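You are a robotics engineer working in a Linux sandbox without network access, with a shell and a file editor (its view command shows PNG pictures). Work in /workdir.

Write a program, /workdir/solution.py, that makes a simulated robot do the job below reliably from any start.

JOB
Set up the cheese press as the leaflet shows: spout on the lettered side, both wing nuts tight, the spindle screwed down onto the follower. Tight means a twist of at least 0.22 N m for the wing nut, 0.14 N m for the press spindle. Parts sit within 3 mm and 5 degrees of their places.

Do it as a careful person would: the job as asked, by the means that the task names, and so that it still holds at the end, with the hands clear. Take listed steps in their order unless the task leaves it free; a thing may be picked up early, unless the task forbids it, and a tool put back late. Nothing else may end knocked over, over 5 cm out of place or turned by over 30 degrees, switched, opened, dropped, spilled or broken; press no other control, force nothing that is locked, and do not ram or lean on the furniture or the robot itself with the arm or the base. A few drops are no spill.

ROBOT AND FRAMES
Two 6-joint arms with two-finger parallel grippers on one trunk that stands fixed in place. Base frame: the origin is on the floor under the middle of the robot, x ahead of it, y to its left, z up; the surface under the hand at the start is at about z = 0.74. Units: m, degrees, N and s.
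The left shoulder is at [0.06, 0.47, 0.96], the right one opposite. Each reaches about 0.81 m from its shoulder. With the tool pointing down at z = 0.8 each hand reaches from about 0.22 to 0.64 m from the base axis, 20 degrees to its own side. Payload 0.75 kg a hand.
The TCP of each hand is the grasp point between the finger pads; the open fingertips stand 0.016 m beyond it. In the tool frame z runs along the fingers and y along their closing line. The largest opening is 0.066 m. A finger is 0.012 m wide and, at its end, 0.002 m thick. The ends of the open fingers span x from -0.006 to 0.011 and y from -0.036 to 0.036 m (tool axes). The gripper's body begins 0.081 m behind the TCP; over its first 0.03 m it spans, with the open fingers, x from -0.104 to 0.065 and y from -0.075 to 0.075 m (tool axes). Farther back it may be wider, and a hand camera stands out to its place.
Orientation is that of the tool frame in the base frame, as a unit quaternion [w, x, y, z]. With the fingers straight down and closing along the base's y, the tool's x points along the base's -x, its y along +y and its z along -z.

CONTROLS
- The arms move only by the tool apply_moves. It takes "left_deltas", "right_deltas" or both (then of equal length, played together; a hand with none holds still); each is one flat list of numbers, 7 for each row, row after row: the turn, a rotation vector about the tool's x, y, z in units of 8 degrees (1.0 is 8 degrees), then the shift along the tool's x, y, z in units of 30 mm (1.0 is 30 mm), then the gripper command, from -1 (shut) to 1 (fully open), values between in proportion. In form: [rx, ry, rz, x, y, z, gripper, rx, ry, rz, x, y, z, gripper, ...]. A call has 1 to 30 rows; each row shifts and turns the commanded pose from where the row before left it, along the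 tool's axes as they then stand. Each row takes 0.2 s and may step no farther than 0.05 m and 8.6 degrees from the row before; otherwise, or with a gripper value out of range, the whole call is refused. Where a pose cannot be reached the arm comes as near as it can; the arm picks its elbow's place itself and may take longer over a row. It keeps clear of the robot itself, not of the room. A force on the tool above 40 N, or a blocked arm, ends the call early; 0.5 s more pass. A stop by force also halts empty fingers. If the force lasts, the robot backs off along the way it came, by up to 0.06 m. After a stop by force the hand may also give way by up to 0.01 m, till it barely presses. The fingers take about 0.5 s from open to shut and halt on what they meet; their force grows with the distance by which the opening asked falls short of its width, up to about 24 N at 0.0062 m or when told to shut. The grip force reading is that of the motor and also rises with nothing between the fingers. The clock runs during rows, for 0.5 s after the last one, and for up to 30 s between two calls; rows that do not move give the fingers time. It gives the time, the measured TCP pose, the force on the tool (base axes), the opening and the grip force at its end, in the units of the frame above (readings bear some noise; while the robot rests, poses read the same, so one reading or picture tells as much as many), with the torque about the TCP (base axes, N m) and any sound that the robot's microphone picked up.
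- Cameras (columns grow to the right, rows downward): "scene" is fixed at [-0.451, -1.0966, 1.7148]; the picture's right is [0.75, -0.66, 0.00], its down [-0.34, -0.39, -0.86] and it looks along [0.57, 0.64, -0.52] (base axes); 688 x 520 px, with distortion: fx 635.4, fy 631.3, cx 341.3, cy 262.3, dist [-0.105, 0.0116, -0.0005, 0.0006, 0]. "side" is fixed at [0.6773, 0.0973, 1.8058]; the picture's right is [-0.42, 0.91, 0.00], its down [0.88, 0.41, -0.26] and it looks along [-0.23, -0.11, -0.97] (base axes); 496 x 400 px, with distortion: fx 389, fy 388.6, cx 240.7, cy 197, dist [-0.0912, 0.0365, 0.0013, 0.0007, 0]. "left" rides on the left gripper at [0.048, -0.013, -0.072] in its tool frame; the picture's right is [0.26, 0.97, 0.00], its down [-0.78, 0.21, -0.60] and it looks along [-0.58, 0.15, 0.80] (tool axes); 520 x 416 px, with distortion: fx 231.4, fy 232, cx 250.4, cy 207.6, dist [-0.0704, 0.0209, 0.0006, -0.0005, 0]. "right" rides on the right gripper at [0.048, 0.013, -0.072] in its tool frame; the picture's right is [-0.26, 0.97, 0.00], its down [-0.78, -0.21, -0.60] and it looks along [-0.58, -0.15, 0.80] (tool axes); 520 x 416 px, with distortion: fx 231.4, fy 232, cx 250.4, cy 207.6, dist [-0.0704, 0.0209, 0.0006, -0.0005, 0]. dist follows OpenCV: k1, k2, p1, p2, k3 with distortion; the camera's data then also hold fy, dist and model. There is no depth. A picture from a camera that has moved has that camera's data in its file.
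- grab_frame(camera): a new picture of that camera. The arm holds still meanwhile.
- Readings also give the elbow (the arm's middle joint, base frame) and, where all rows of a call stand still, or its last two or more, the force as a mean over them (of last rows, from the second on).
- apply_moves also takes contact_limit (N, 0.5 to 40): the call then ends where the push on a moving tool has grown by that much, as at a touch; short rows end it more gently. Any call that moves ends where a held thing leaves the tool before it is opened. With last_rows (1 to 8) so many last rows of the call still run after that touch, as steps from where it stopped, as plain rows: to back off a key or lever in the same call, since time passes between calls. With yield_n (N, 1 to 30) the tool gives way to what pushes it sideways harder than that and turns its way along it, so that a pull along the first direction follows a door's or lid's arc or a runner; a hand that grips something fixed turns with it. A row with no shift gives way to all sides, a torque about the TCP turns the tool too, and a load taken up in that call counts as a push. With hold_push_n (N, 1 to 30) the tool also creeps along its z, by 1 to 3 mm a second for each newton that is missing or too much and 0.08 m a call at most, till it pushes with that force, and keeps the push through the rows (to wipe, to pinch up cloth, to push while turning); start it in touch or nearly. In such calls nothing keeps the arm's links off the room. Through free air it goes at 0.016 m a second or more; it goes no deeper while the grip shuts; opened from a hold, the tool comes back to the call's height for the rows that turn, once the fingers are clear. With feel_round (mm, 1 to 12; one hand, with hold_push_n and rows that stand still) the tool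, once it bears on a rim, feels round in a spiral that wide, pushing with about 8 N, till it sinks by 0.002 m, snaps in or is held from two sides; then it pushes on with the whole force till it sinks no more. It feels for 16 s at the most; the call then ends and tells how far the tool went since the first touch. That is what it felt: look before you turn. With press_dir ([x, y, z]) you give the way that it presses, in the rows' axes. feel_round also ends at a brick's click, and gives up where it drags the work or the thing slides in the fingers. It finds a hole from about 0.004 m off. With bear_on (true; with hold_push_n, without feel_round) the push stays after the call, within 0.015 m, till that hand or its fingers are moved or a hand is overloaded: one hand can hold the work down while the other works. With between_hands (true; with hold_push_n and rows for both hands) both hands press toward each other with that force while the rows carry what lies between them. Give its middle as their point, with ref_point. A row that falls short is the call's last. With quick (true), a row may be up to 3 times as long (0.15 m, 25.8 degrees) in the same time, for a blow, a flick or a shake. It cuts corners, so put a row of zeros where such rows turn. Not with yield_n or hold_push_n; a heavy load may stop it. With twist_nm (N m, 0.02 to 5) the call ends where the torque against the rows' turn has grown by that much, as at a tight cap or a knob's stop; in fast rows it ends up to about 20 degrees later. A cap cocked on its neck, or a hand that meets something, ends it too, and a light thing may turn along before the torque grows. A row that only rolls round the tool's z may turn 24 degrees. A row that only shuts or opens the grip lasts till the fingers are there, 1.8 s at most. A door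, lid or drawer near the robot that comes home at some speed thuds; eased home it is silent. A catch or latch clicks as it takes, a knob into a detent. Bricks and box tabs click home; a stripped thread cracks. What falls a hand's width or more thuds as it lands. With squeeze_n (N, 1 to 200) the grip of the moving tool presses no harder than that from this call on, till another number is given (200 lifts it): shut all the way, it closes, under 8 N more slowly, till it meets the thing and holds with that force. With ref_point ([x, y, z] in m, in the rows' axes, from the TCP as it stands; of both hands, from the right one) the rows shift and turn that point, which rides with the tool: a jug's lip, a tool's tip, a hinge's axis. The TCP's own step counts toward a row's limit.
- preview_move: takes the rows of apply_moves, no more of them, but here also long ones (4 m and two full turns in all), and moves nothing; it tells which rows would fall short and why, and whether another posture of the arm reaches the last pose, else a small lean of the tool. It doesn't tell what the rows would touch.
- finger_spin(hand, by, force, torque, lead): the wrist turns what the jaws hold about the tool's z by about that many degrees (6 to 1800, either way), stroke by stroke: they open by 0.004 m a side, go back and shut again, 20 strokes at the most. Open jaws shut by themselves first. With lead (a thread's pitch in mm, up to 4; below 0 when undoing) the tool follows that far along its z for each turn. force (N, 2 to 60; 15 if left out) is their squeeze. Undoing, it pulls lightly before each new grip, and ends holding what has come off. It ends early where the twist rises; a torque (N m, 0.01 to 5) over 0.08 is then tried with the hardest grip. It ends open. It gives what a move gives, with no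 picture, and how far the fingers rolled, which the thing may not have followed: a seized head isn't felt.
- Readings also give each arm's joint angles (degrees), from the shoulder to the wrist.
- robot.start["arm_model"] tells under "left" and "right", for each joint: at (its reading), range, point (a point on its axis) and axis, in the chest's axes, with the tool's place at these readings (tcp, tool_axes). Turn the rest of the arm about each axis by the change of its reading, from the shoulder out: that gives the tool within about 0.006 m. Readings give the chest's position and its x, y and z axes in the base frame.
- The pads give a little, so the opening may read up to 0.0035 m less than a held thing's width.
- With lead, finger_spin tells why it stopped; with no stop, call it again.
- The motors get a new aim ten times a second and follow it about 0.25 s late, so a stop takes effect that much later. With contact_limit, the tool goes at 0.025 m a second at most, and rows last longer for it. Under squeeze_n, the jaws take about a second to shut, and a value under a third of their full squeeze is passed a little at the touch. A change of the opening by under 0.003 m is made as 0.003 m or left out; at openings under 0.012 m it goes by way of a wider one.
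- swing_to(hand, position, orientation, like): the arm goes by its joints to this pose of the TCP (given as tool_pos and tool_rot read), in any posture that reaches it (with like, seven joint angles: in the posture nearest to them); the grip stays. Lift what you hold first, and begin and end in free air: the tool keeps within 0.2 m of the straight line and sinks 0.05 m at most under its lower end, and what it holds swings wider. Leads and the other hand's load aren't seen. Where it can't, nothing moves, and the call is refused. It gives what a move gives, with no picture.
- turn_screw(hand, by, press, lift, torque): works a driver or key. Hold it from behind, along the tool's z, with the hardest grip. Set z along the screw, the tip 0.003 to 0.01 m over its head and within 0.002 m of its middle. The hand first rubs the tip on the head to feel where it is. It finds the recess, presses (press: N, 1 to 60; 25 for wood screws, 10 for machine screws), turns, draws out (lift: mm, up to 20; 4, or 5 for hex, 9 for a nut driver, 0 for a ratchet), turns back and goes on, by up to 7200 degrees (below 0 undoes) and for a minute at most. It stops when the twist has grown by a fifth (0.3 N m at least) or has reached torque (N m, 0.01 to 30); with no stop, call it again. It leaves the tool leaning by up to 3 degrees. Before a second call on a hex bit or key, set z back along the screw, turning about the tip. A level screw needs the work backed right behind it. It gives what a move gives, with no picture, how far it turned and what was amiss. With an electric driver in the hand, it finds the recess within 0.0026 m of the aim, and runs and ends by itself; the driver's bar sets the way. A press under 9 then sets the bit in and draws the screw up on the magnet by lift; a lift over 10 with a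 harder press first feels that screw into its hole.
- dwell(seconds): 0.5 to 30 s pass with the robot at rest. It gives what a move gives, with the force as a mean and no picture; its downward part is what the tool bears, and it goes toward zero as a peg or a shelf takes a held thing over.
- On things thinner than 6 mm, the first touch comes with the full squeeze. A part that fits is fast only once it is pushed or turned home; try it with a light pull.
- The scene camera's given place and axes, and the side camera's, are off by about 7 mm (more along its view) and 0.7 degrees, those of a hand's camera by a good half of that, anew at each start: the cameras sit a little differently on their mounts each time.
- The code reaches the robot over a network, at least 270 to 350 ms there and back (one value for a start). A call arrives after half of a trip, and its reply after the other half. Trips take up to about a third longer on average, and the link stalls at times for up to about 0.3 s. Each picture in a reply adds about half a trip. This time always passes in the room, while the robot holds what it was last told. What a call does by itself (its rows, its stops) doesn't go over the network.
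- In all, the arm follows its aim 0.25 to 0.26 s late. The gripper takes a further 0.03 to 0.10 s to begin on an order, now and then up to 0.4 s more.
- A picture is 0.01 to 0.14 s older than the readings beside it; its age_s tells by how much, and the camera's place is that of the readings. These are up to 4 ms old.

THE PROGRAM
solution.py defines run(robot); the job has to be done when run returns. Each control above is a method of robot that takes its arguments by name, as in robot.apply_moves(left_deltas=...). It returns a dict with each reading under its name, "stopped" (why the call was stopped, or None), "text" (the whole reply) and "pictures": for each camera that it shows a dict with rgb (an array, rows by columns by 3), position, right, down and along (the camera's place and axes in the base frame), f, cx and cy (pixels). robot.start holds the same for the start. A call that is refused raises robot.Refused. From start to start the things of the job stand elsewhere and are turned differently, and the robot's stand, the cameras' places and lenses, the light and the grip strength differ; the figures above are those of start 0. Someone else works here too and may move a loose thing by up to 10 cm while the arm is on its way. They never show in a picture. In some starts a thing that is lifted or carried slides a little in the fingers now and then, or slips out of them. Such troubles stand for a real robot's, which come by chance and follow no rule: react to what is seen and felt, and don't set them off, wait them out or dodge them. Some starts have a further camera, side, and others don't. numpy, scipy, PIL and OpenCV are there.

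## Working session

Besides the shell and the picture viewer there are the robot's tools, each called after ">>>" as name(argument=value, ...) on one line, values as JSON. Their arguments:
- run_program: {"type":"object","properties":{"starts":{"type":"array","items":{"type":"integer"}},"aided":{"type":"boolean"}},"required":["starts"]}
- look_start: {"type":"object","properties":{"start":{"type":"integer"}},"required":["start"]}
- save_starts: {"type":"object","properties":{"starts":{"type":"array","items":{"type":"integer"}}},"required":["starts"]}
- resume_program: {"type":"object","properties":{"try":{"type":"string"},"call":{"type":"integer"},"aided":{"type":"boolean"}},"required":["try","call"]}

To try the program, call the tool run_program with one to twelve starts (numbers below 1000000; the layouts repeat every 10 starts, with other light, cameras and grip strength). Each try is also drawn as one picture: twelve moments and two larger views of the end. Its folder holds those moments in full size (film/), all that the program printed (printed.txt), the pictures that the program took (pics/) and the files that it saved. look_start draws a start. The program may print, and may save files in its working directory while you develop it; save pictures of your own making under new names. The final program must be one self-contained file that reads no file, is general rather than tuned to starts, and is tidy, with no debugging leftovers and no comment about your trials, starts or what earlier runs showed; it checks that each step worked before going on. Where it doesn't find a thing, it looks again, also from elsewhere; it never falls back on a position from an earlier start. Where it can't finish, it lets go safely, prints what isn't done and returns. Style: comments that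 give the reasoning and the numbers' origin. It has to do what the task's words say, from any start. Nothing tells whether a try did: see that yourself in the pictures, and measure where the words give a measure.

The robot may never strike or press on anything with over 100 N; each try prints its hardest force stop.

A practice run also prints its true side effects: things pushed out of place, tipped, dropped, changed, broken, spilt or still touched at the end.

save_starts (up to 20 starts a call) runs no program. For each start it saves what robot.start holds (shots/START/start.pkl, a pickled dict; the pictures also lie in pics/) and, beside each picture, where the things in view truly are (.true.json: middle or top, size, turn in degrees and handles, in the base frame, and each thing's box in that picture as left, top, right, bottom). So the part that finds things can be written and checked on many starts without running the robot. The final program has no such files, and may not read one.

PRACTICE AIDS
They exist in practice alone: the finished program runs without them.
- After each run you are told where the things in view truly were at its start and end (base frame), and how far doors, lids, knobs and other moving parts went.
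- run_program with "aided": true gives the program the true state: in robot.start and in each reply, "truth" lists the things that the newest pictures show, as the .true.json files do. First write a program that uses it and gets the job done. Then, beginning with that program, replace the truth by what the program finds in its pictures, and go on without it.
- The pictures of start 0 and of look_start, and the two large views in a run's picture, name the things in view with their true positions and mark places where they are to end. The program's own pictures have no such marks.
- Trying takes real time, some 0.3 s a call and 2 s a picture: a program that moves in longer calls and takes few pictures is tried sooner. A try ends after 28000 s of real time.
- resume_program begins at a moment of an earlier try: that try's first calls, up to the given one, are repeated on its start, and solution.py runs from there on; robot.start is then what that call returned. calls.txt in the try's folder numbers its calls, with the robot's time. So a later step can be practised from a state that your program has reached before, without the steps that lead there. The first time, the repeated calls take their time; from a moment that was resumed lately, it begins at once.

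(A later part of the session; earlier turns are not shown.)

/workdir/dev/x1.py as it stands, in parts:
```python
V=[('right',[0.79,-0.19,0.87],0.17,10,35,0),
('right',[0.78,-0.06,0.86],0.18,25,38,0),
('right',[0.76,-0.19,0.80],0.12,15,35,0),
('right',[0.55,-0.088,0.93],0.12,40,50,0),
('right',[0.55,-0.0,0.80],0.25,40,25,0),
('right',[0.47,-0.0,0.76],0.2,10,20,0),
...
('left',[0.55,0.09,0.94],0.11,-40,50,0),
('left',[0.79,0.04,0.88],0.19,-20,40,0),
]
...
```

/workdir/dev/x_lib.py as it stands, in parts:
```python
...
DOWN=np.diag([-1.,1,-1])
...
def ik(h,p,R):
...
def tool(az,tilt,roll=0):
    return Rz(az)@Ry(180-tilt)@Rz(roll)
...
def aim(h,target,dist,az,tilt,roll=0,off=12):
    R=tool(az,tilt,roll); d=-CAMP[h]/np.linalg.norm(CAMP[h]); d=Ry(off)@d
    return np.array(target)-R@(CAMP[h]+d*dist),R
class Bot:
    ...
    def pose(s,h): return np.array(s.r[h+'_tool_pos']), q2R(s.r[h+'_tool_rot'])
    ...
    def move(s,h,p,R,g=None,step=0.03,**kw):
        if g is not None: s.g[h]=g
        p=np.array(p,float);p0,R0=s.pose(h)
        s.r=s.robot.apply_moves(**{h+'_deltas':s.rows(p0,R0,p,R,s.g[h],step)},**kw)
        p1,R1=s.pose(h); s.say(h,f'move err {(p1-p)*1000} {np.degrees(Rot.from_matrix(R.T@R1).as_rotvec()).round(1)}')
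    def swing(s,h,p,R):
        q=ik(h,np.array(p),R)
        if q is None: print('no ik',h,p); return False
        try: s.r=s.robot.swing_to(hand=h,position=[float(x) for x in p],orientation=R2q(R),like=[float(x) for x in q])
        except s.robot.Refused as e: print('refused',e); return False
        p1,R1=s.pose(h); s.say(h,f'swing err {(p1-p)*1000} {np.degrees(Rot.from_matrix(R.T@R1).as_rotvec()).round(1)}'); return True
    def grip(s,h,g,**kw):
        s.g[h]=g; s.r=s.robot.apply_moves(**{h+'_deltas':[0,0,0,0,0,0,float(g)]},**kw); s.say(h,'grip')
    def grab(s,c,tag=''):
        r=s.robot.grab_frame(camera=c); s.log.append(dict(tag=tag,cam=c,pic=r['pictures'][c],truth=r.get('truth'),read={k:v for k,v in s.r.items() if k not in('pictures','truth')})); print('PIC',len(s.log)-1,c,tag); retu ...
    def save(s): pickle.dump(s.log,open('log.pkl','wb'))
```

```bash
cd /workdir/dev; sed -i "s/('right',\[0.79,-0.19,0.87\],0.17,10,35,0)/('right',[0.80,-0.19,0.92],0.17,10,55,0)/; s/('right',\[0.78,-0.06,0.86\],0.18,25,38,0)/('right',[0.79,-0.08,0.92],0.2,25,58,0)/; s/('right',\[0.76,-0.19,0.80\],0.12,15,35,0)/('right',[0.77,-0.16,0.86],0.17,15,48,0)/; s/('left',\[0.79,0.04,0.88\],0.19,-20,40,0)/('left',[0.79,0.07,0.90],0.19,-20,55,0)/" x1.py; cat x_lib.py x1.py > ../solution.py; cd ..; python3 -c "
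from solution import *
for h,t,d,az,ti,ro in V[:3]+V[-1:]:
    p,R=aim(h,t,d,az,ti,ro); print(t,p,ik(h,p,R))
"
```

```text
[0.8, -0.19, 0.92] [ 0.722  -0.1913  0.9567] [ 26.5513  48.0563   0.      50.4981 -27.389   30.4814  33.7345]
[0.79, -0.08, 0.92] [ 0.685  -0.1105  0.9579] [ 31.4086  46.3456   0.      55.1733 -15.0942  21.3152  17.5106]
[0.77, -0.16, 0.86] [ 0.6972 -0.1668  0.9058] [ 28.1963  49.9138   0.      53.149  -19.1594  31.1257  25.4805]
[0.79, 0.07, 0.9] [0.6943 0.0886 0.9413] [ 34.1046  55.5615   0.      39.0944 -21.4834  33.0292  26.4625]
```

>>> run_program(starts=[0], aided=true)

```text
start 0: the program ran to its end; ended at 137 s after 90 calls; force stops 0; side effects: none; picture: runs/003_start0/film.png
truly, at the start (base frame, m): cheese press base middle [0.55, 0.002, 0.843], turned -94.0 degrees; whey tray middle [0.504, 0.221, 0.75], turned -88.0 degrees; cheese mold middle [0.46, 0.389, 0.782], turned 69.0 degrees; wooden follower middle [0.604, 0.375, 0.762], turned -88.0 degrees; crossbar middle [0.355, 0.015, 0.75], turned 49.0 degrees; pillar tube middle [0.585, -0.22, 0.812], turned -90.0 degrees; press washer middle [0.473, -0.22, 0.762], turned -90.0 degrees; pillar tube middle [0.585, -0.29, 0.812], turned -90.0 degrees; press washer middle [0.473, -0.29, 0.762], turned -90.0 degrees; wing nut middle [0.663, -0.318, 0.749], turned -20.0 degrees; wing nut middle [0.4, -0.378, 0.749], turned 153.0 degrees; press spindle middle [0.639, -0.195, 0.772], turned -64.0 degrees; press parts board middle [0.53, -0.3, 0.762], turned -90.0 degrees; cheese press leaflet middle [0.82, -0.087, 0.873], turned -91.0 degrees
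truly, at the end (base frame, m): cheese press base middle [0.55, 0.002, 0.843], turned -94.0 degrees; whey tray middle [0.504, 0.221, 0.75], turned -88.0 degrees; cheese mold middle [0.46, 0.389, 0.782], turned 69.0 degrees; wooden follower middle [0.604, 0.375, 0.762], turned -88.0 degrees; crossbar middle [0.355, 0.015, 0.75], turned 49.0 degrees; pillar tube middle [0.585, -0.22, 0.812], turned -90.0 degrees; press washer middle [0.473, -0.22, 0.762], turned -90.0 degrees; pillar tube middle [0.585, -0.29, 0.812], turned -90.0 degrees; press washer middle [0.473, -0.29, 0.762], turned -90.0 degrees; wing nut middle [0.663, -0.318, 0.749], turned -20.0 degrees; wing nut middle [0.4, -0.378, 0.749], turned 153.0 degrees; press spindle middle [0.665, -0.206, 0.754], turned -44.0 degrees; cheese press leaflet middle [0.82, -0.087, 0.873], turned -91.0 degrees; press parts board middle [0.53, -0.3, 0.762], turned -90.0 degrees
.3, 37.2, 0.0, 78.4, -2.7, 53.6, 13.6] None
PIC 17 left [0.604, 0.375, 0.76]
move err [  0.9   0.4 -17.8] [-0.6  1.8  0.1] left 115.4 p [0.5868 0.3634 0.9822] F [0.7, -0.5, -2.2] T [0.04, -0.16, -0.04] gap 0.0659 0.1 q [12.3, 31.2, 0.0, 60.0, -2.4, 79.9, 12.5] None
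move err [ 0.8474 -0.5377  8.3   ] [-1.6 -0.9  0.3] left 119.2 p [0.3304 0.0211 1.0083] F [-4.6, 9.3, -3.0] T [-0.09, -0.13, 0.02] gap 0.0659 0.1 q [59.5, 36.1, 0.0, 46.2, -1.6, 97.2, 9.0] None
move err [-0.3526 -1.9377  3.2118] [ 0.  -0.5  0.2] left 121.1 p [0.3292 0.0197 0.8658] F [0.1, -0.5, 2.6] T [0.13, 0.01, 0.01] gap 0.0659 0.1 q [59.2, 39.4, 0.0, 67.8, -0.1, 72.5, 9.0] None
PIC 18 left [0.355, 0.015, 0.76]
move err [  0.1   1.2 -13.8] [-0.3  1.5 -0.1] left 123.3 p [0.3293 0.0209 0.9862] F [-0.4, 1.7, -3.1] T [-0.09, -0.14, -0.01] gap 0.0659 0.0 q [59.1, 37.0, 0.0, 48.8, -0.1, 95.3, 9.0] None
move err [ 1.5482  0.3422 -2.8   ] [ 0.4  0.6 -0.2] left 125.3 p [0.4515 0.0489 0.9972] F [8.6, -9.4, 1.9] T [0.14, 0.13, -0.01] gap 0.0659 0.0 q [47.8, 31.9, 0.0, 57.7, -2.3, 71.2, 8.3] None
move err [-0.1518 -0.4578  2.3549] [ 0.2 -0.6 -0.4] left 126.6 p [0.4498 0.0481 0.9505] F [7.0, -6.7, 0.3] T [0.07, 0.13, 0.01] gap 0.0659 0.1 q [48.2, 31.8, 0.0, 67.0, -3.1, 61.0, 9.5] None
PIC 19 left [0.55, 0.0, 0.8]
move err [-2.   3.1 -6.6] [-0.2  0.4 -0.1] left 128.3 p [0.4478 0.0512 0.9934] F [1.3, -1.3, -2.2] T [-0.06, -0.07, -0.02] gap 0.0659 0.1 q [48.2, 30.4, 0.0, 61.1, -3.1, 68.7, 9.3] None
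move err [ 1.5724 -4.0362  3.9   ] [ 0.1  0.3 -0. ] left 129.9 p [0.5362 0.0945 1.0039] F [7.1, -4.8, -0.7] T [0.09, 0.02, -0.06] gap 0.0659 0.1 q [37.6, 21.7, 0.0, 84.5, 4.7, 24.3, -5.9] None
move err [-2.6276 -1.6362 17.7368] [ 0.5 -1.6  0.1] left 131.1 p [0.532  0.0969 0.9824] F [1.4, -1.1, 2.4] T [0.11, 0.11, -0.04] gap 0.0659 0.1 q [37.5, 21.7, 0.0, 89.8, 8.1, 17.1, -9.5] None
PIC 20 left [0.55, 0.09, 0.94]
move err [ -0.3   0.8 -16.2] [-0.   1.3 -0.2] left 132.6 p [0.5317 0.0977 0.9838] F [0.3, 1.5, -3.4] T [-0.17, -0.09, 0.05] gap 0.0659 0.0 q [37.5, 21.7, 0.0, 88.8, 7.3, 19.3, -8.4] None
move err [ 0.5323  0.3607 16.3   ] [ 0.4 -1.4 -0.2] left 134.6 p [0.6948 0.089  1.0163] F [-10.0, 7.0, -1.7] T [0.02, -0.09, -0.02] gap 0.0659 0.1 q [34.0, 55.6, 0.0, 25.5, -16.1, 44.5, 19.8] None
move err [  2.5323   1.2607 -19.9779] [-0.5  1.5  0.3] left 136.1 p [0.6968 0.0899 0.9213] F [13.3, -10.2, -2.4] T [0.04, 0.11, 0.04] gap 0.0659 0.1 q [34.0, 58.2, 0.0, 37.0, -21.3, 34.1, 26.1] None
PIC 21 left [0.79, 0.07, 0.9]
```

```bash
cd /workdir; cat > dev/mont.py <<'EOF'
import sys,pickle,cv2,numpy as np
def mont(ims,out,cols=3,scale=1.0,labels=None):
    ims=[cv2.resize(i,None,fx=scale,fy=scale,interpolation=cv2.INTER_CUBIC) for i in ims]
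    H=max(i.shape[0] for i in ims);W=max(i.shape[1] for i in ims)
    rows=(len(ims)+cols-1)//cols; M=np.zeros((rows*H,cols*W,3),np.uint8)
    for k,i in enumerate(ims):
        i=i.copy()
        if labels: cv2.putText(i,str(labels[k]),(3,14),0,0.5,(0,255,255),1)
        M[k//cols*H:k//cols*H+i.shape[0],k%cols*W:k%cols*W+i.shape[1]]=i
    cv2.imwrite(out,M)
if __name__=='__main__':
    log=pickle.load(open(sys.argv[1]+'/log.pkl','rb')); idx=eval(sys.argv[2]); cols=int(sys.argv[3]); sc=float(sys.argv[4])
    rot=len(sys.argv)>6
    mont([np.ascontiguousarray(log[i]['pic']['rgb'][::-1,::-1,::-1] if rot else log[i]['pic']['rgb'][:,:,::-1]) for i in idx],sys.argv[5],cols,sc,[f"{i} {log[i]['tag']}" for i in idx])
EOF
python3 dev/mont.py runs/003_start0 "[0,1,2,21]" 2 1.8 v/a.png r; python3 dev/mont.py runs/003_start0 "range(3,12)" 3 1.2 v/b.png r;  python3 dev/mont.py runs/003_start0 "range(12,21)" 3 1.2 v/c.png r; python3 -c "
import pickle
for l in pickle.load(open('runs/003_start0/log.pkl','rb')):
    print([ (t['centre'],t['tilt']) for t in l['truth'] if 'spindle' in t['name']],end='')
"
```

```text
[([0.639, -0.195, 0.772], 90)][([0.639, -0.195, 0.772], 90)][([0.639, -0.195, 0.772], 90)][([0.639, -0.195, 0.772], 90)][([0.639, -0.195, 0.772], 90)][([0.639, -0.195, 0.772], 90)][([0.639, -0.195, 0.772], 90)][([0.639, -0.195, 0.772], 90)][([0.639, -0.195, 0.772], 90)][([0.639, -0.195, 0.772], 90)][([0.639, -0.195, 0.772], 90)][([0.639, -0.195, 0.772], 90)][([0.668, -0.209, 0.755], 73)][([0.665, -0.206, 0.754], 74)][([0.665, -0.206, 0.754], 74)][([0.665, -0.206, 0.754], 74)][([0.665, -0.206, 0.754], 74)][([0.665, -0.206, 0.754], 74)][([0.665, -0.206, 0.754], 74)][([0.665, -0.206, 0.754], 74)][([0.665, -0.206, 0.754], 74)][([0.665, -0.206, 0.754], 74)]
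```

View /workdir/v/a.png

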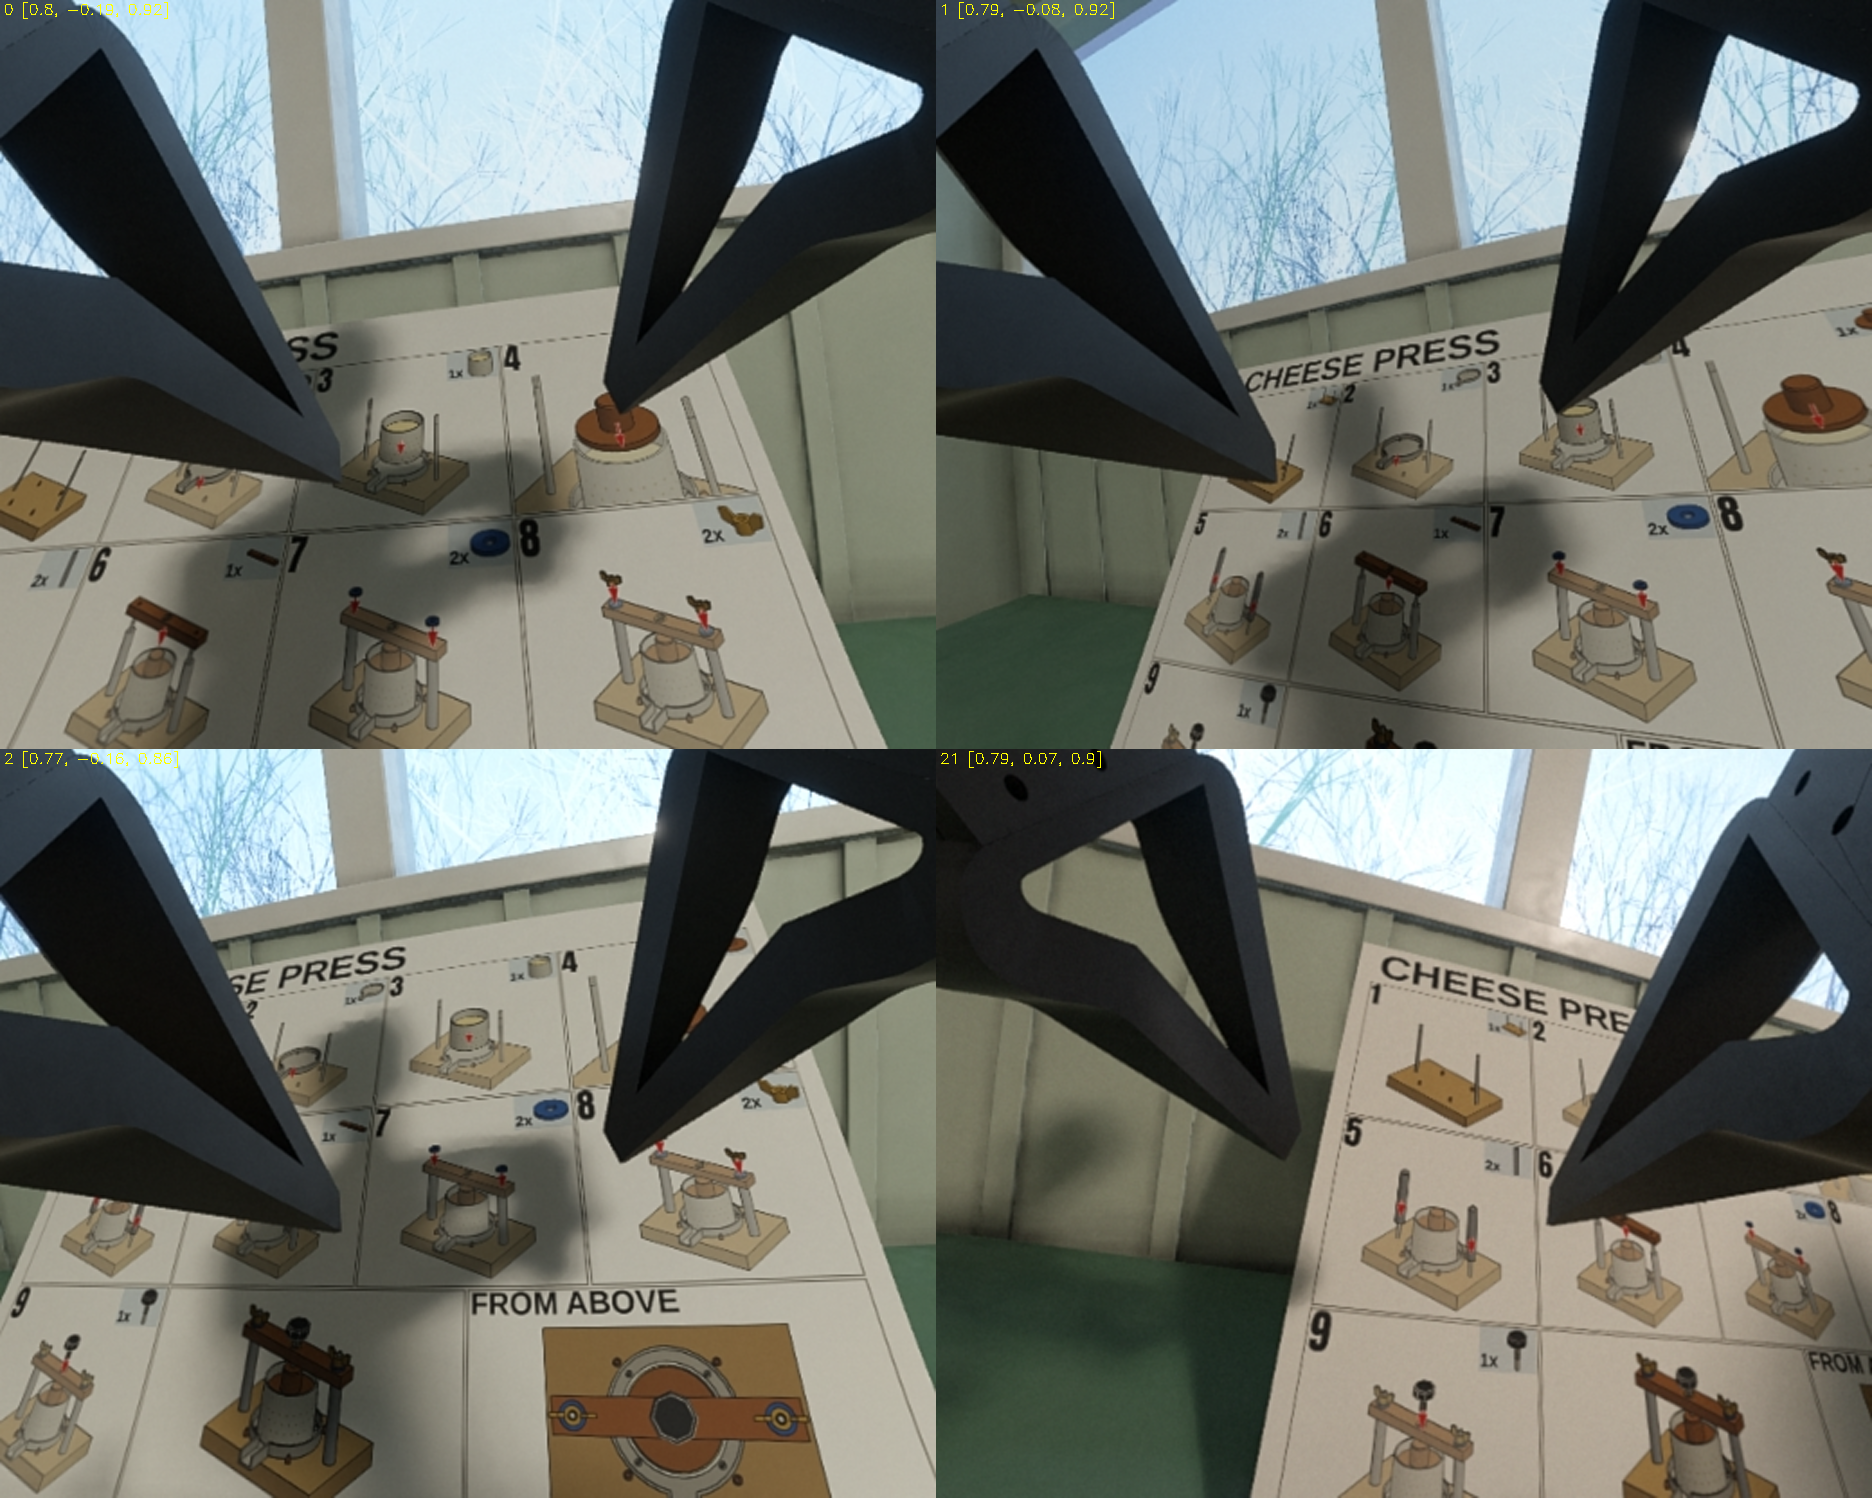

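View /workdir/v/b.png

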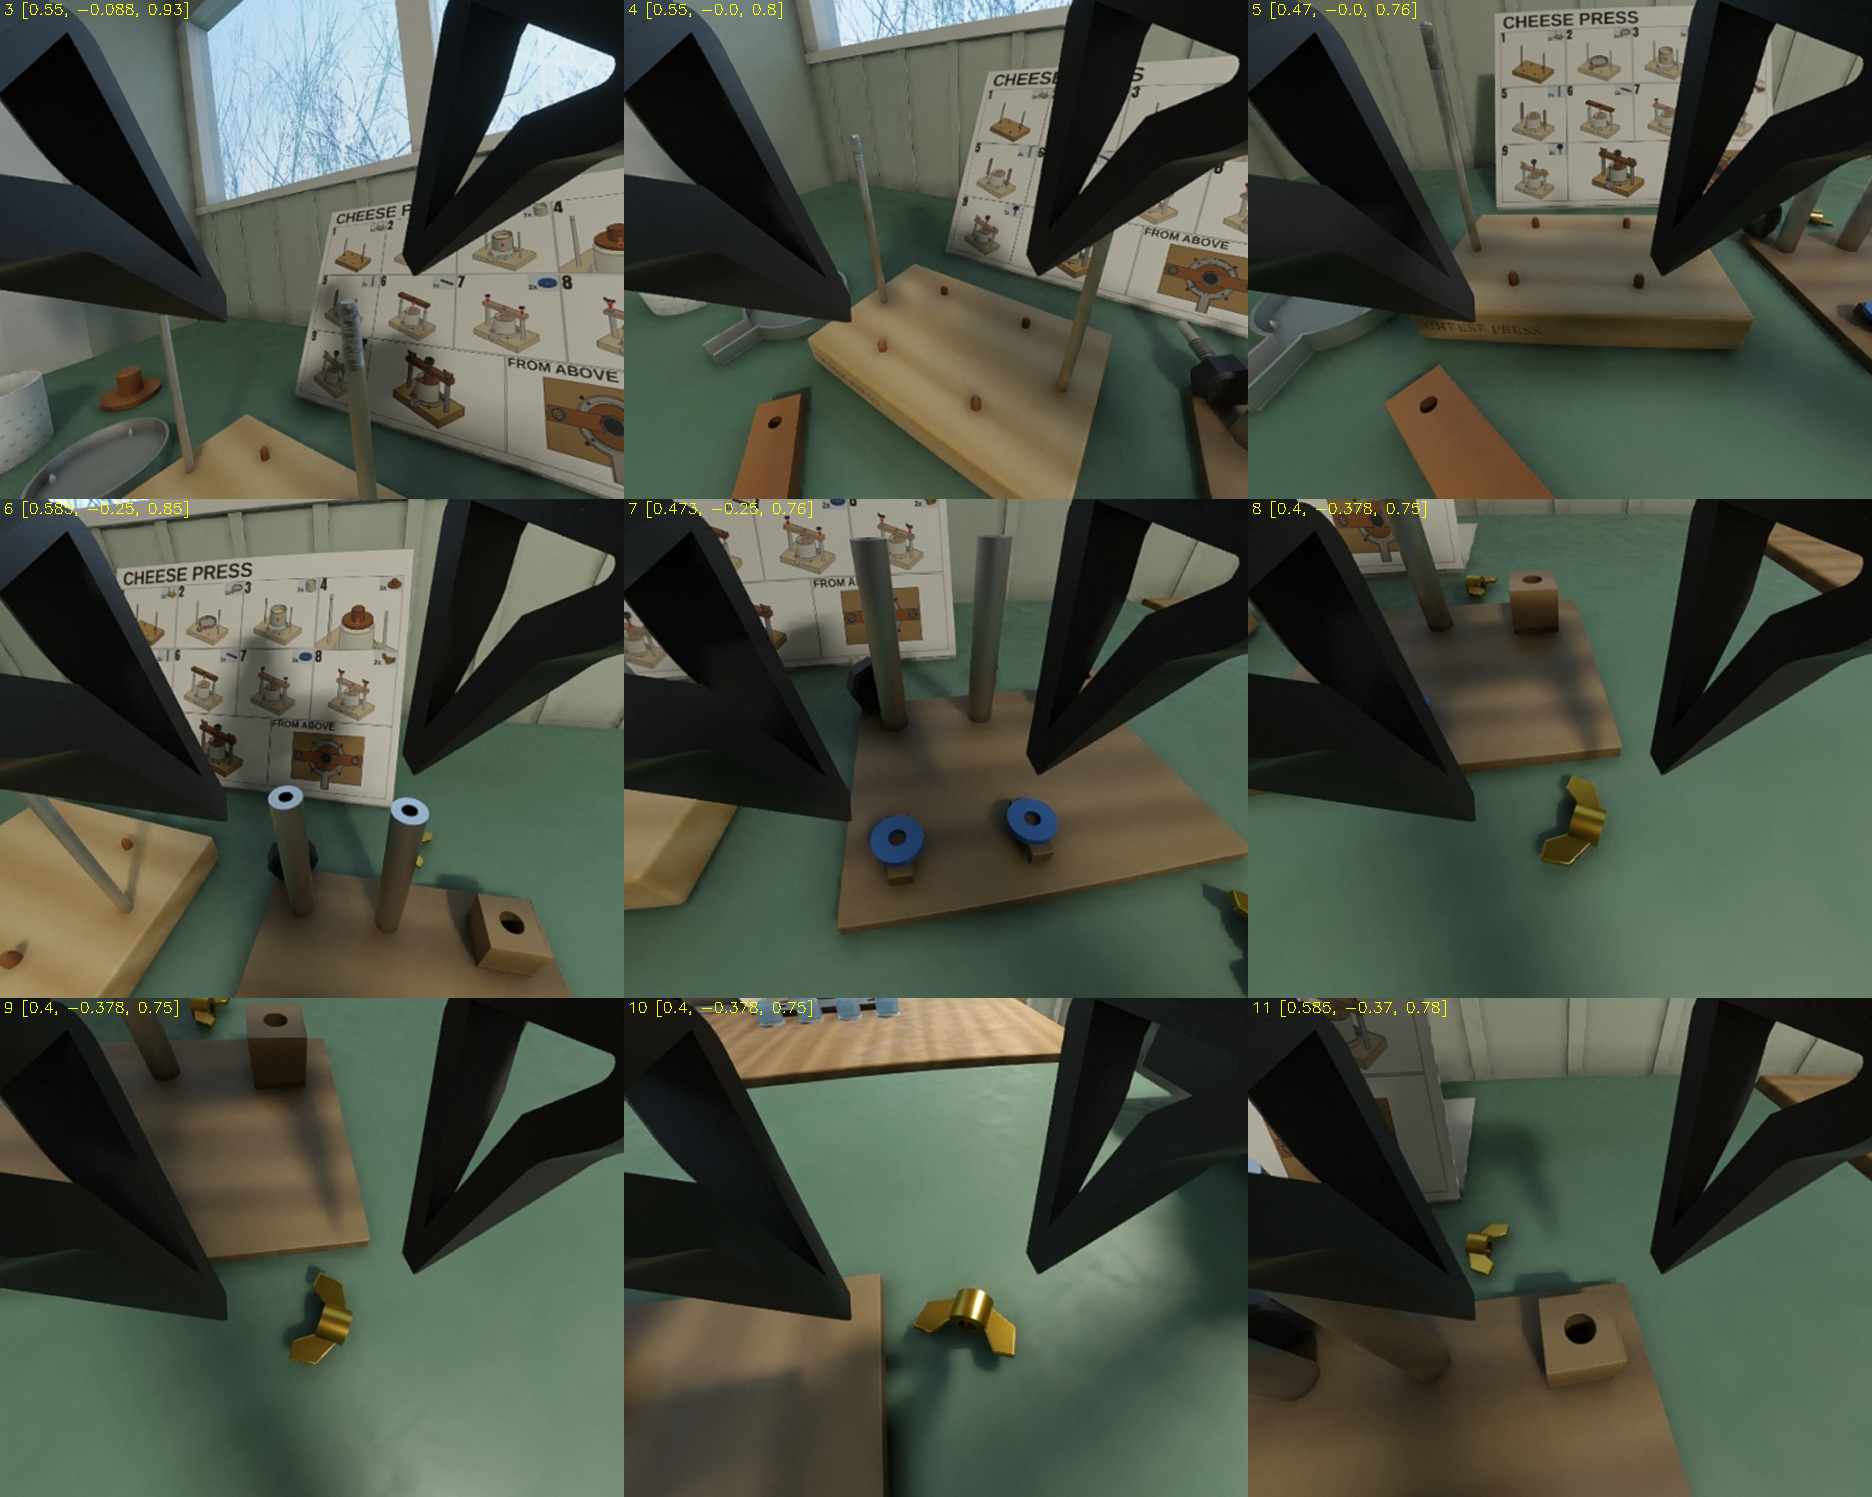

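View /workdir/v/c.png

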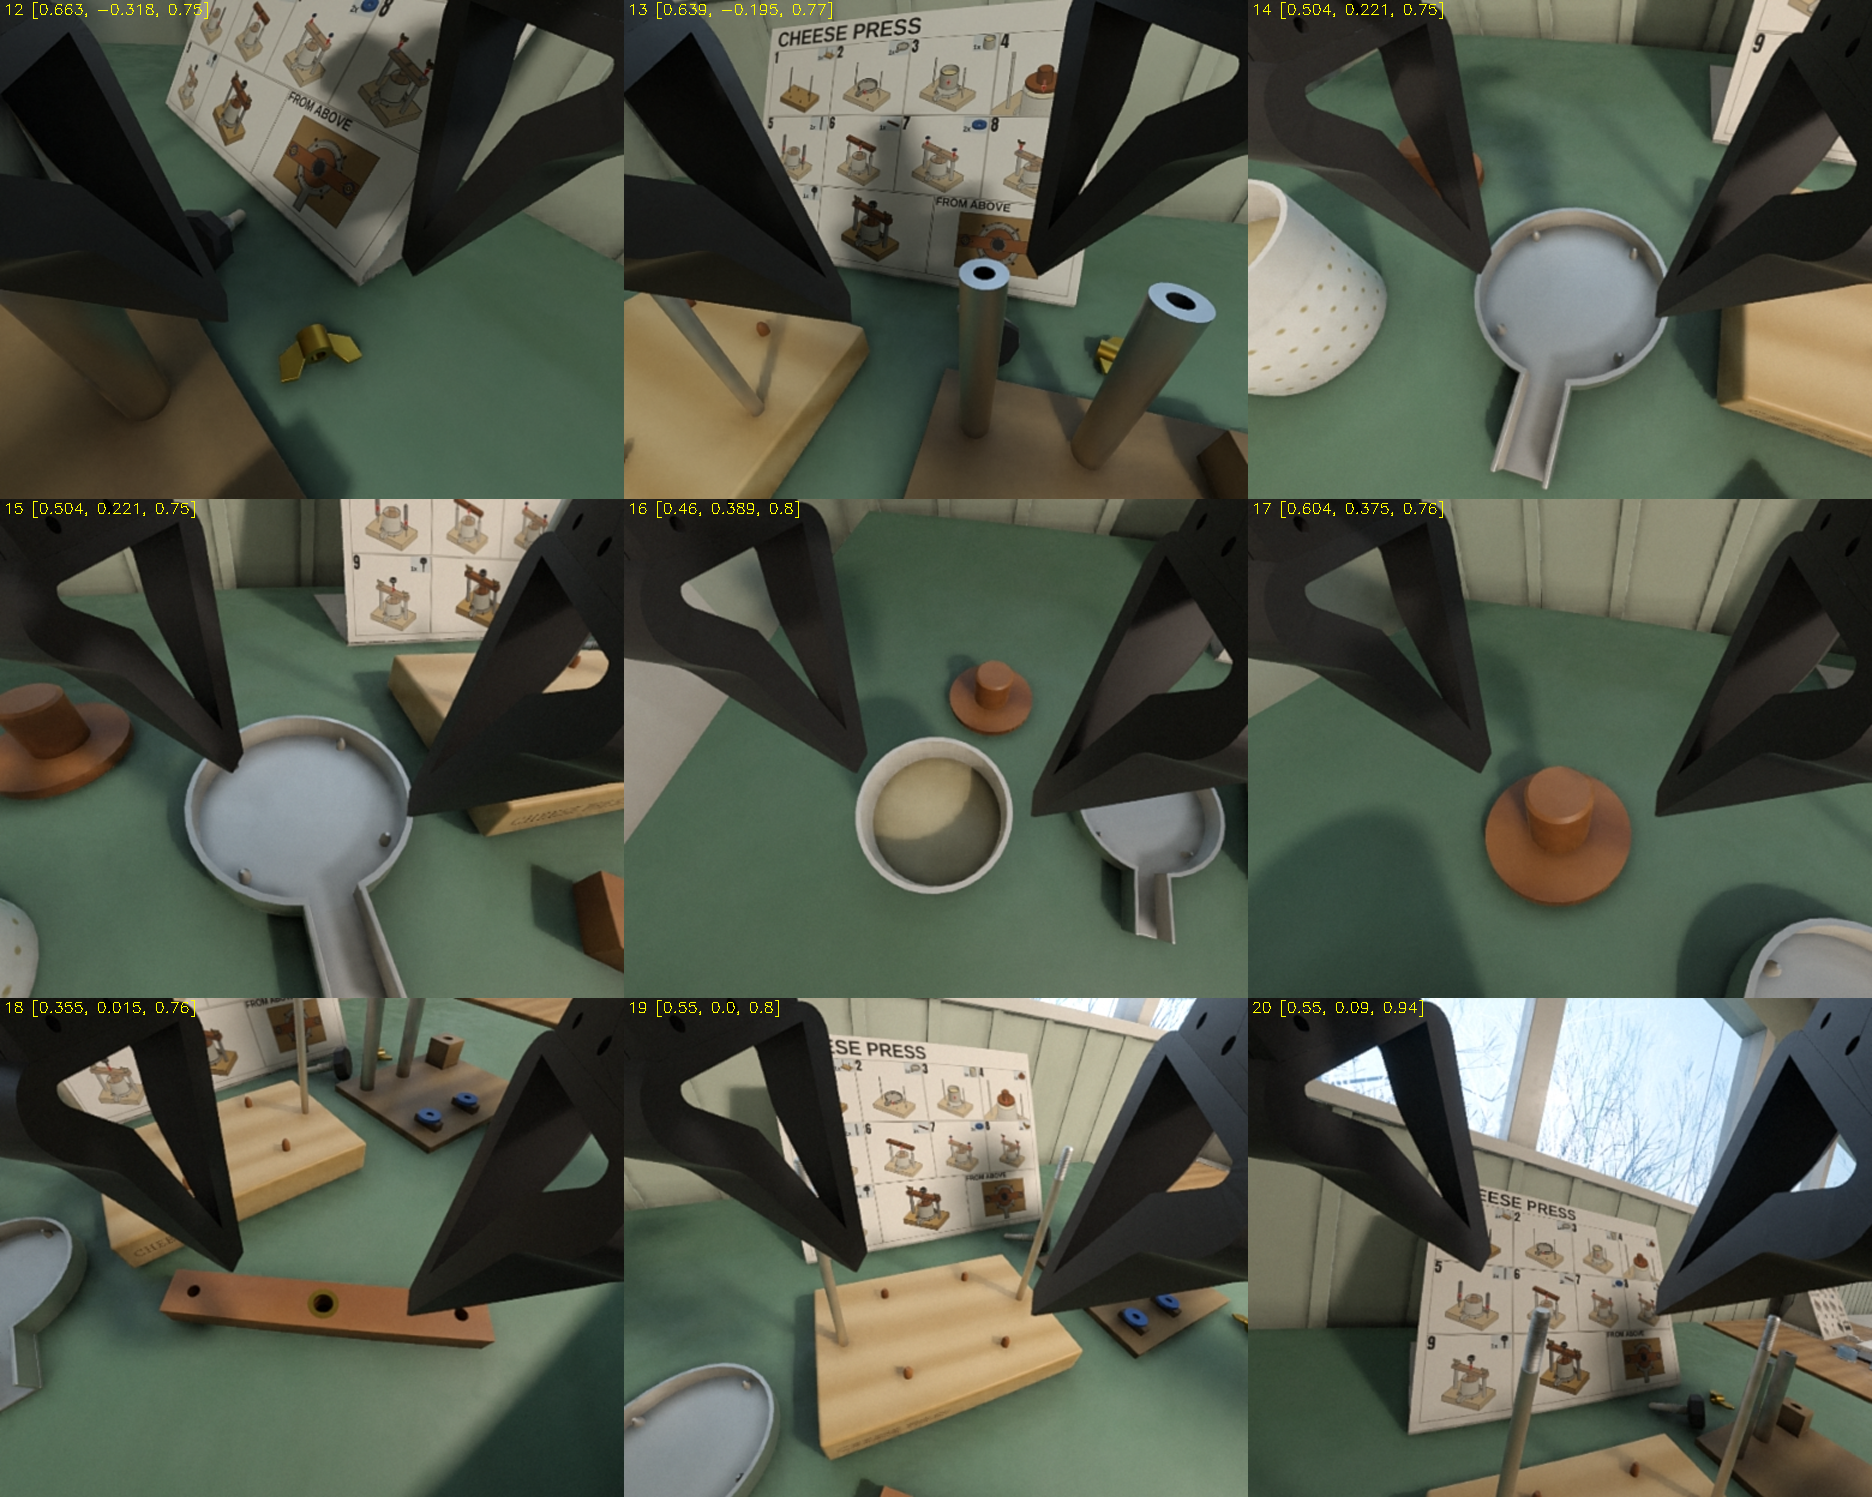

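```bash
cd /workdir/dev
cat > x2.py <<'EOF'
def run(robot):
    b=Bot(robot); rng=np.random.default_rng(0); D=[]
    b.swing('left',[0.35,0.35,1.05],DOWN)
    h='right'
    for p0,R0 in [([0.35,-0.3,0.98],DOWN),([0.42,-0.12,0.97],tool(40,0,90)),([0.5,-0.45,0.9],tool(0,40,0))]:
        p=np.array(p0);R=R0; b.swing(h,p,R); D.append((p,R,b.r,'swing'))
        b.r=robot.dwell(seconds=3); D.append((p,R,b.r,'dwell'))
        seq=[]
        for ax in range(3):
            e=np.eye(3)[ax]
            seq+=[e*0.02,-e*0.002,-e*.002,-e*.003,-e*.003,-e*.005,-e*.005,-e*.02,e*.02]
        for d in seq:
            b.r=robot.apply_moves(**{h+'_deltas':b.rows(p,R,p+d,R,1.)}); p=p+d; D.append((p,R,b.r,'m'))
        b.r=robot.dwell(seconds=3); D.append((p,R,b.r,'dwell'))
        for k in range(14):
            p1=np.array(p0)+rng.uniform(-.025,.025,3); R1=R0@Rot.from_rotvec(rng.uniform(-5,5,3),degrees=True).as_matrix()
            b.r=robot.apply_moves(**{h+'_deltas':b.rows(p,R,p1,R1,1.)}); p,R=p1,R1; D.append((p,R,b.r,'r'))
    for p,R,r,t in D:
        q=ik(h,p,R); pm=np.array(r[h+'_tool_pos'])
        print(t,(p*1000).round(0),((pm-p)*1000).round(1),(np.array(r[h+'_joint angles'])-q)[[0,1,3,4,5,6]].round(2),r[h+'_wrist_force'])
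    pickle.dump([(p,R,{k:v for k,v in r.items() if k not in('pictures','truth')},t) for p,R,r,t in D],open('D.pkl','wb'))
    # drag the base by its rod
    b.swing(h,[0.4,-0.2,1.0],tool(40,30,0))
    R=tool(38,35,0); t=np.array([0.543,-0.093,0.81])
    b.move(h,t-R[:,2]*0.12,R); b.grab(h); b.move(h,t,R); b.grab(h); b.grip(h,-1); b.grab(h)
    for k in range(4):
        p,R=b.pose(h); b.move(h,p+[-0.02,0,0],R,step=0.005); r=b.grab(h); print([t for t in r['truth'] if 'base' in t['name']])
    b.grip(h,1); b.grab('scene'); b.save()
EOF
cat x_lib.py x2.py > ../solution.py
```

```text
(no output)
```

>>> run_program(starts=[0], aided=true)

```text
start 0: the program ran to its end; ended at 184 s after 150 calls; force stops 0; side effects: none; picture: runs/004_start0/film.png
truly, at the start (base frame, m): cheese press base middle [0.55, 0.002, 0.843], turned -94.0 degrees; whey tray middle [0.504, 0.221, 0.75], turned -88.0 degrees; cheese mold middle [0.46, 0.389, 0.782], turned 69.0 degrees; wooden follower middle [0.604, 0.375, 0.762], turned -88.0 degrees; crossbar middle [0.355, 0.015, 0.75], turned 49.0 degrees; pillar tube middle [0.585, -0.22, 0.812], turned -90.0 degrees; press washer middle [0.473, -0.22, 0.762], turned -90.0 degrees; pillar tube middle [0.585, -0.29, 0.812], turned -90.0 degrees; press washer middle [0.473, -0.29, 0.762], turned -90.0 degrees; wing nut middle [0.663, -0.318, 0.749], turned -20.0 degrees; wing nut middle [0.4, -0.378, 0.749], turned 153.0 degrees; press spindle middle [0.639, -0.195, 0.772], turned -64.0 degrees; press parts board middle [0.53, -0.3, 0.762], turned -90.0 degrees; cheese press leaflet middle [0.82, -0.087, 0.873], turned -91.0 degrees
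truly, at the end (base frame, m): cheese press base middle [0.517, -0.018, 0.843], turned -110.0 degrees; whey tray middle [0.504, 0.221, 0.75], turned -88.0 degrees; cheese mold middle [0.46, 0.389, 0.782], turned 69.0 degrees; wooden follower middle [0.604, 0.375, 0.762], turned -88.0 degrees; crossbar middle [0.355, 0.015, 0.75], turned 49.0 degrees; pillar tube middle [0.585, -0.22, 0.812], turned -90.0 degrees; press washer middle [0.473, -0.22, 0.762], turned -90.0 degrees; pillar tube middle [0.585, -0.29, 0.812], turned -90.0 degrees; press washer middle [0.473, -0.29, 0.762], turned -90.0 degrees; wing nut middle [0.663, -0.318, 0.749], turned -20.0 degrees; wing nut middle [0.4, -0.378, 0.749], turned 153.0 degrees; press spindle middle [0.639, -0.195, 0.772], turned -64.0 degrees; press parts board middle [0.53, -0.3, 0.762], turned -90.0 degrees; cheese press leaflet middle [0.82, -0.087, 0.873], turned -91.0 degrees
3 0.8 3.8] [ -1.83   0.75  -3.77  15.18   6.02 -14.73] [0.4, -0.9, -4.0]
r [ 508. -429.  878.] [ 5.4  3.7 17.3] [ -1.39  -1.6   -3.72  43.2    2.02 -41.88] [0.2, 1.0, 2.8]
swing err [ -1.8  -2.7 -16.4] [0.3 2.3 0.1] right 166.1 p [ 0.3982 -0.2027  0.9836] F [0.6, 0.7, -4.3] T [0.04, -0.16, -0.01] gap 0.0659 0.1 q [38.0, -0.8, 0.0, 110.3, 0.9, 42.7, -2.3] None
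move err [-3.1619 -0.6245 10.9018] [-0.4 -0.9 -0.2] right 167.9 p [ 0.4856 -0.136   0.9192] F [-4.2, -3.7, 0.9] T [-0.05, 0.19, 0.01] gap 0.0659 0.0 q [38.0, 20.1, 0.0, 97.8, 0.8, 26.3, -1.0] None
PIC 0 right 
move err [ 6.5  4.8 10.9] [ 0.1 -1.2  0.3] right 170.2 p [ 0.5495 -0.0882  0.8209] F [-8.7, -5.7, 7.9] T [0.36, -0.46, 0.0] gap 0.0659 0.0 q [38.0, 42.8, 0.0, 78.9, -0.1, 22.1, 0.2] None
PIC 1 right 
grip right 172.1 p [ 0.5522 -0.0884  0.8213] F [-8.0, -7.1, 6.2] T [0.61, -0.86, 0.03] gap 0.005 23.9 q [37.8, 43.1, 0.0, 78.2, 0.0, 22.5, -0.2] None
PIC 2 right 
move err [10.9 -4.   0. ] [ 0.5 -0.7  1.3] right 174.4 p [ 0.5431 -0.0924  0.8213] F [12.3, 7.4, 4.6] T [-0.11, 0.29, 0.01] gap 0.005 24.0 q [38.3, 41.3, 0.0, 82.1, -2.4, 19.9, 3.7] None
PIC 3 right 
[{'name': 'cheese press base', 'centre': [0.545, -0.002, 0.843], 'size': [0.24, 0.16, 0.206], 'yaw': -96.0, 'tilt': 0, 'foot_top_z': [0.74, 0.946]}]
move err [ 4.  -5.  -0.4] [0.4 0.2 0.4] right 176.7 p [ 0.5271 -0.0974  0.8209] F [12.8, 6.4, 4.3] T [-0.04, 0.16, 0.06] gap 0.0055 23.8 q [39.1, 38.9, 0.0, 86.8, -5.6, 17.8, 7.6] None
PIC 4 right 
[{'name': 'cheese press base', 'centre': [0.537, -0.008, 0.843], 'size': [0.24, 0.16, 0.206], 'yaw': -101.0, 'tilt': 0, 'foot_top_z': [0.74, 0.946]}]
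move err [ 3.1 -4.1 -0.3] [0.2 0.2 0.5] right 178.9 p [ 0.5102 -0.1015  0.8206] F [12.4, 3.4, 5.1] T [-0.07, 0.22, -0.03] gap 0.0059 24.2 q [40.2, 36.6, 0.0, 91.4, -9.8, 15.8, 13.2] None
PIC 5 right 
[{'name': 'cheese press base', 'centre': [0.528, -0.013, 0.843], 'size': [0.24, 0.16, 0.206], 'yaw': -105.0, 'tilt': 0, 'foot_top_z': [0.74, 0.946]}]
move err [ 0.7 -2.3 -0.3] [ 0.1  0.  -0. ] right 181.2 p [ 0.4909 -0.1038  0.8203] F [11.8, 4.9, 2.2] T [-0.11, 0.06, -0.04] gap 0.0061 23.6 q [41.6, 34.2, 0.0, 95.9, -14.7, 14.0, 19.2] None
PIC 6 right 
[{'name': 'cheese press base', 'centre': [0.517, -0.018, 0.843], 'size': [0.24, 0.16, 0.206], 'yaw': -110.0, 'tilt': 0, 'foot_top_z': [0.74, 0.946]}]
grip right 183.1 p [ 0.4697 -0.0883  0.8165] F [-0.4, 0.6, 0.8] T [0.04, -0.13, 0.08] gap 0.0659 0.1 q [44.3, 34.1, 0.0, 96.9, -15.1, 14.1, 19.8] None
PIC 7 scene
```

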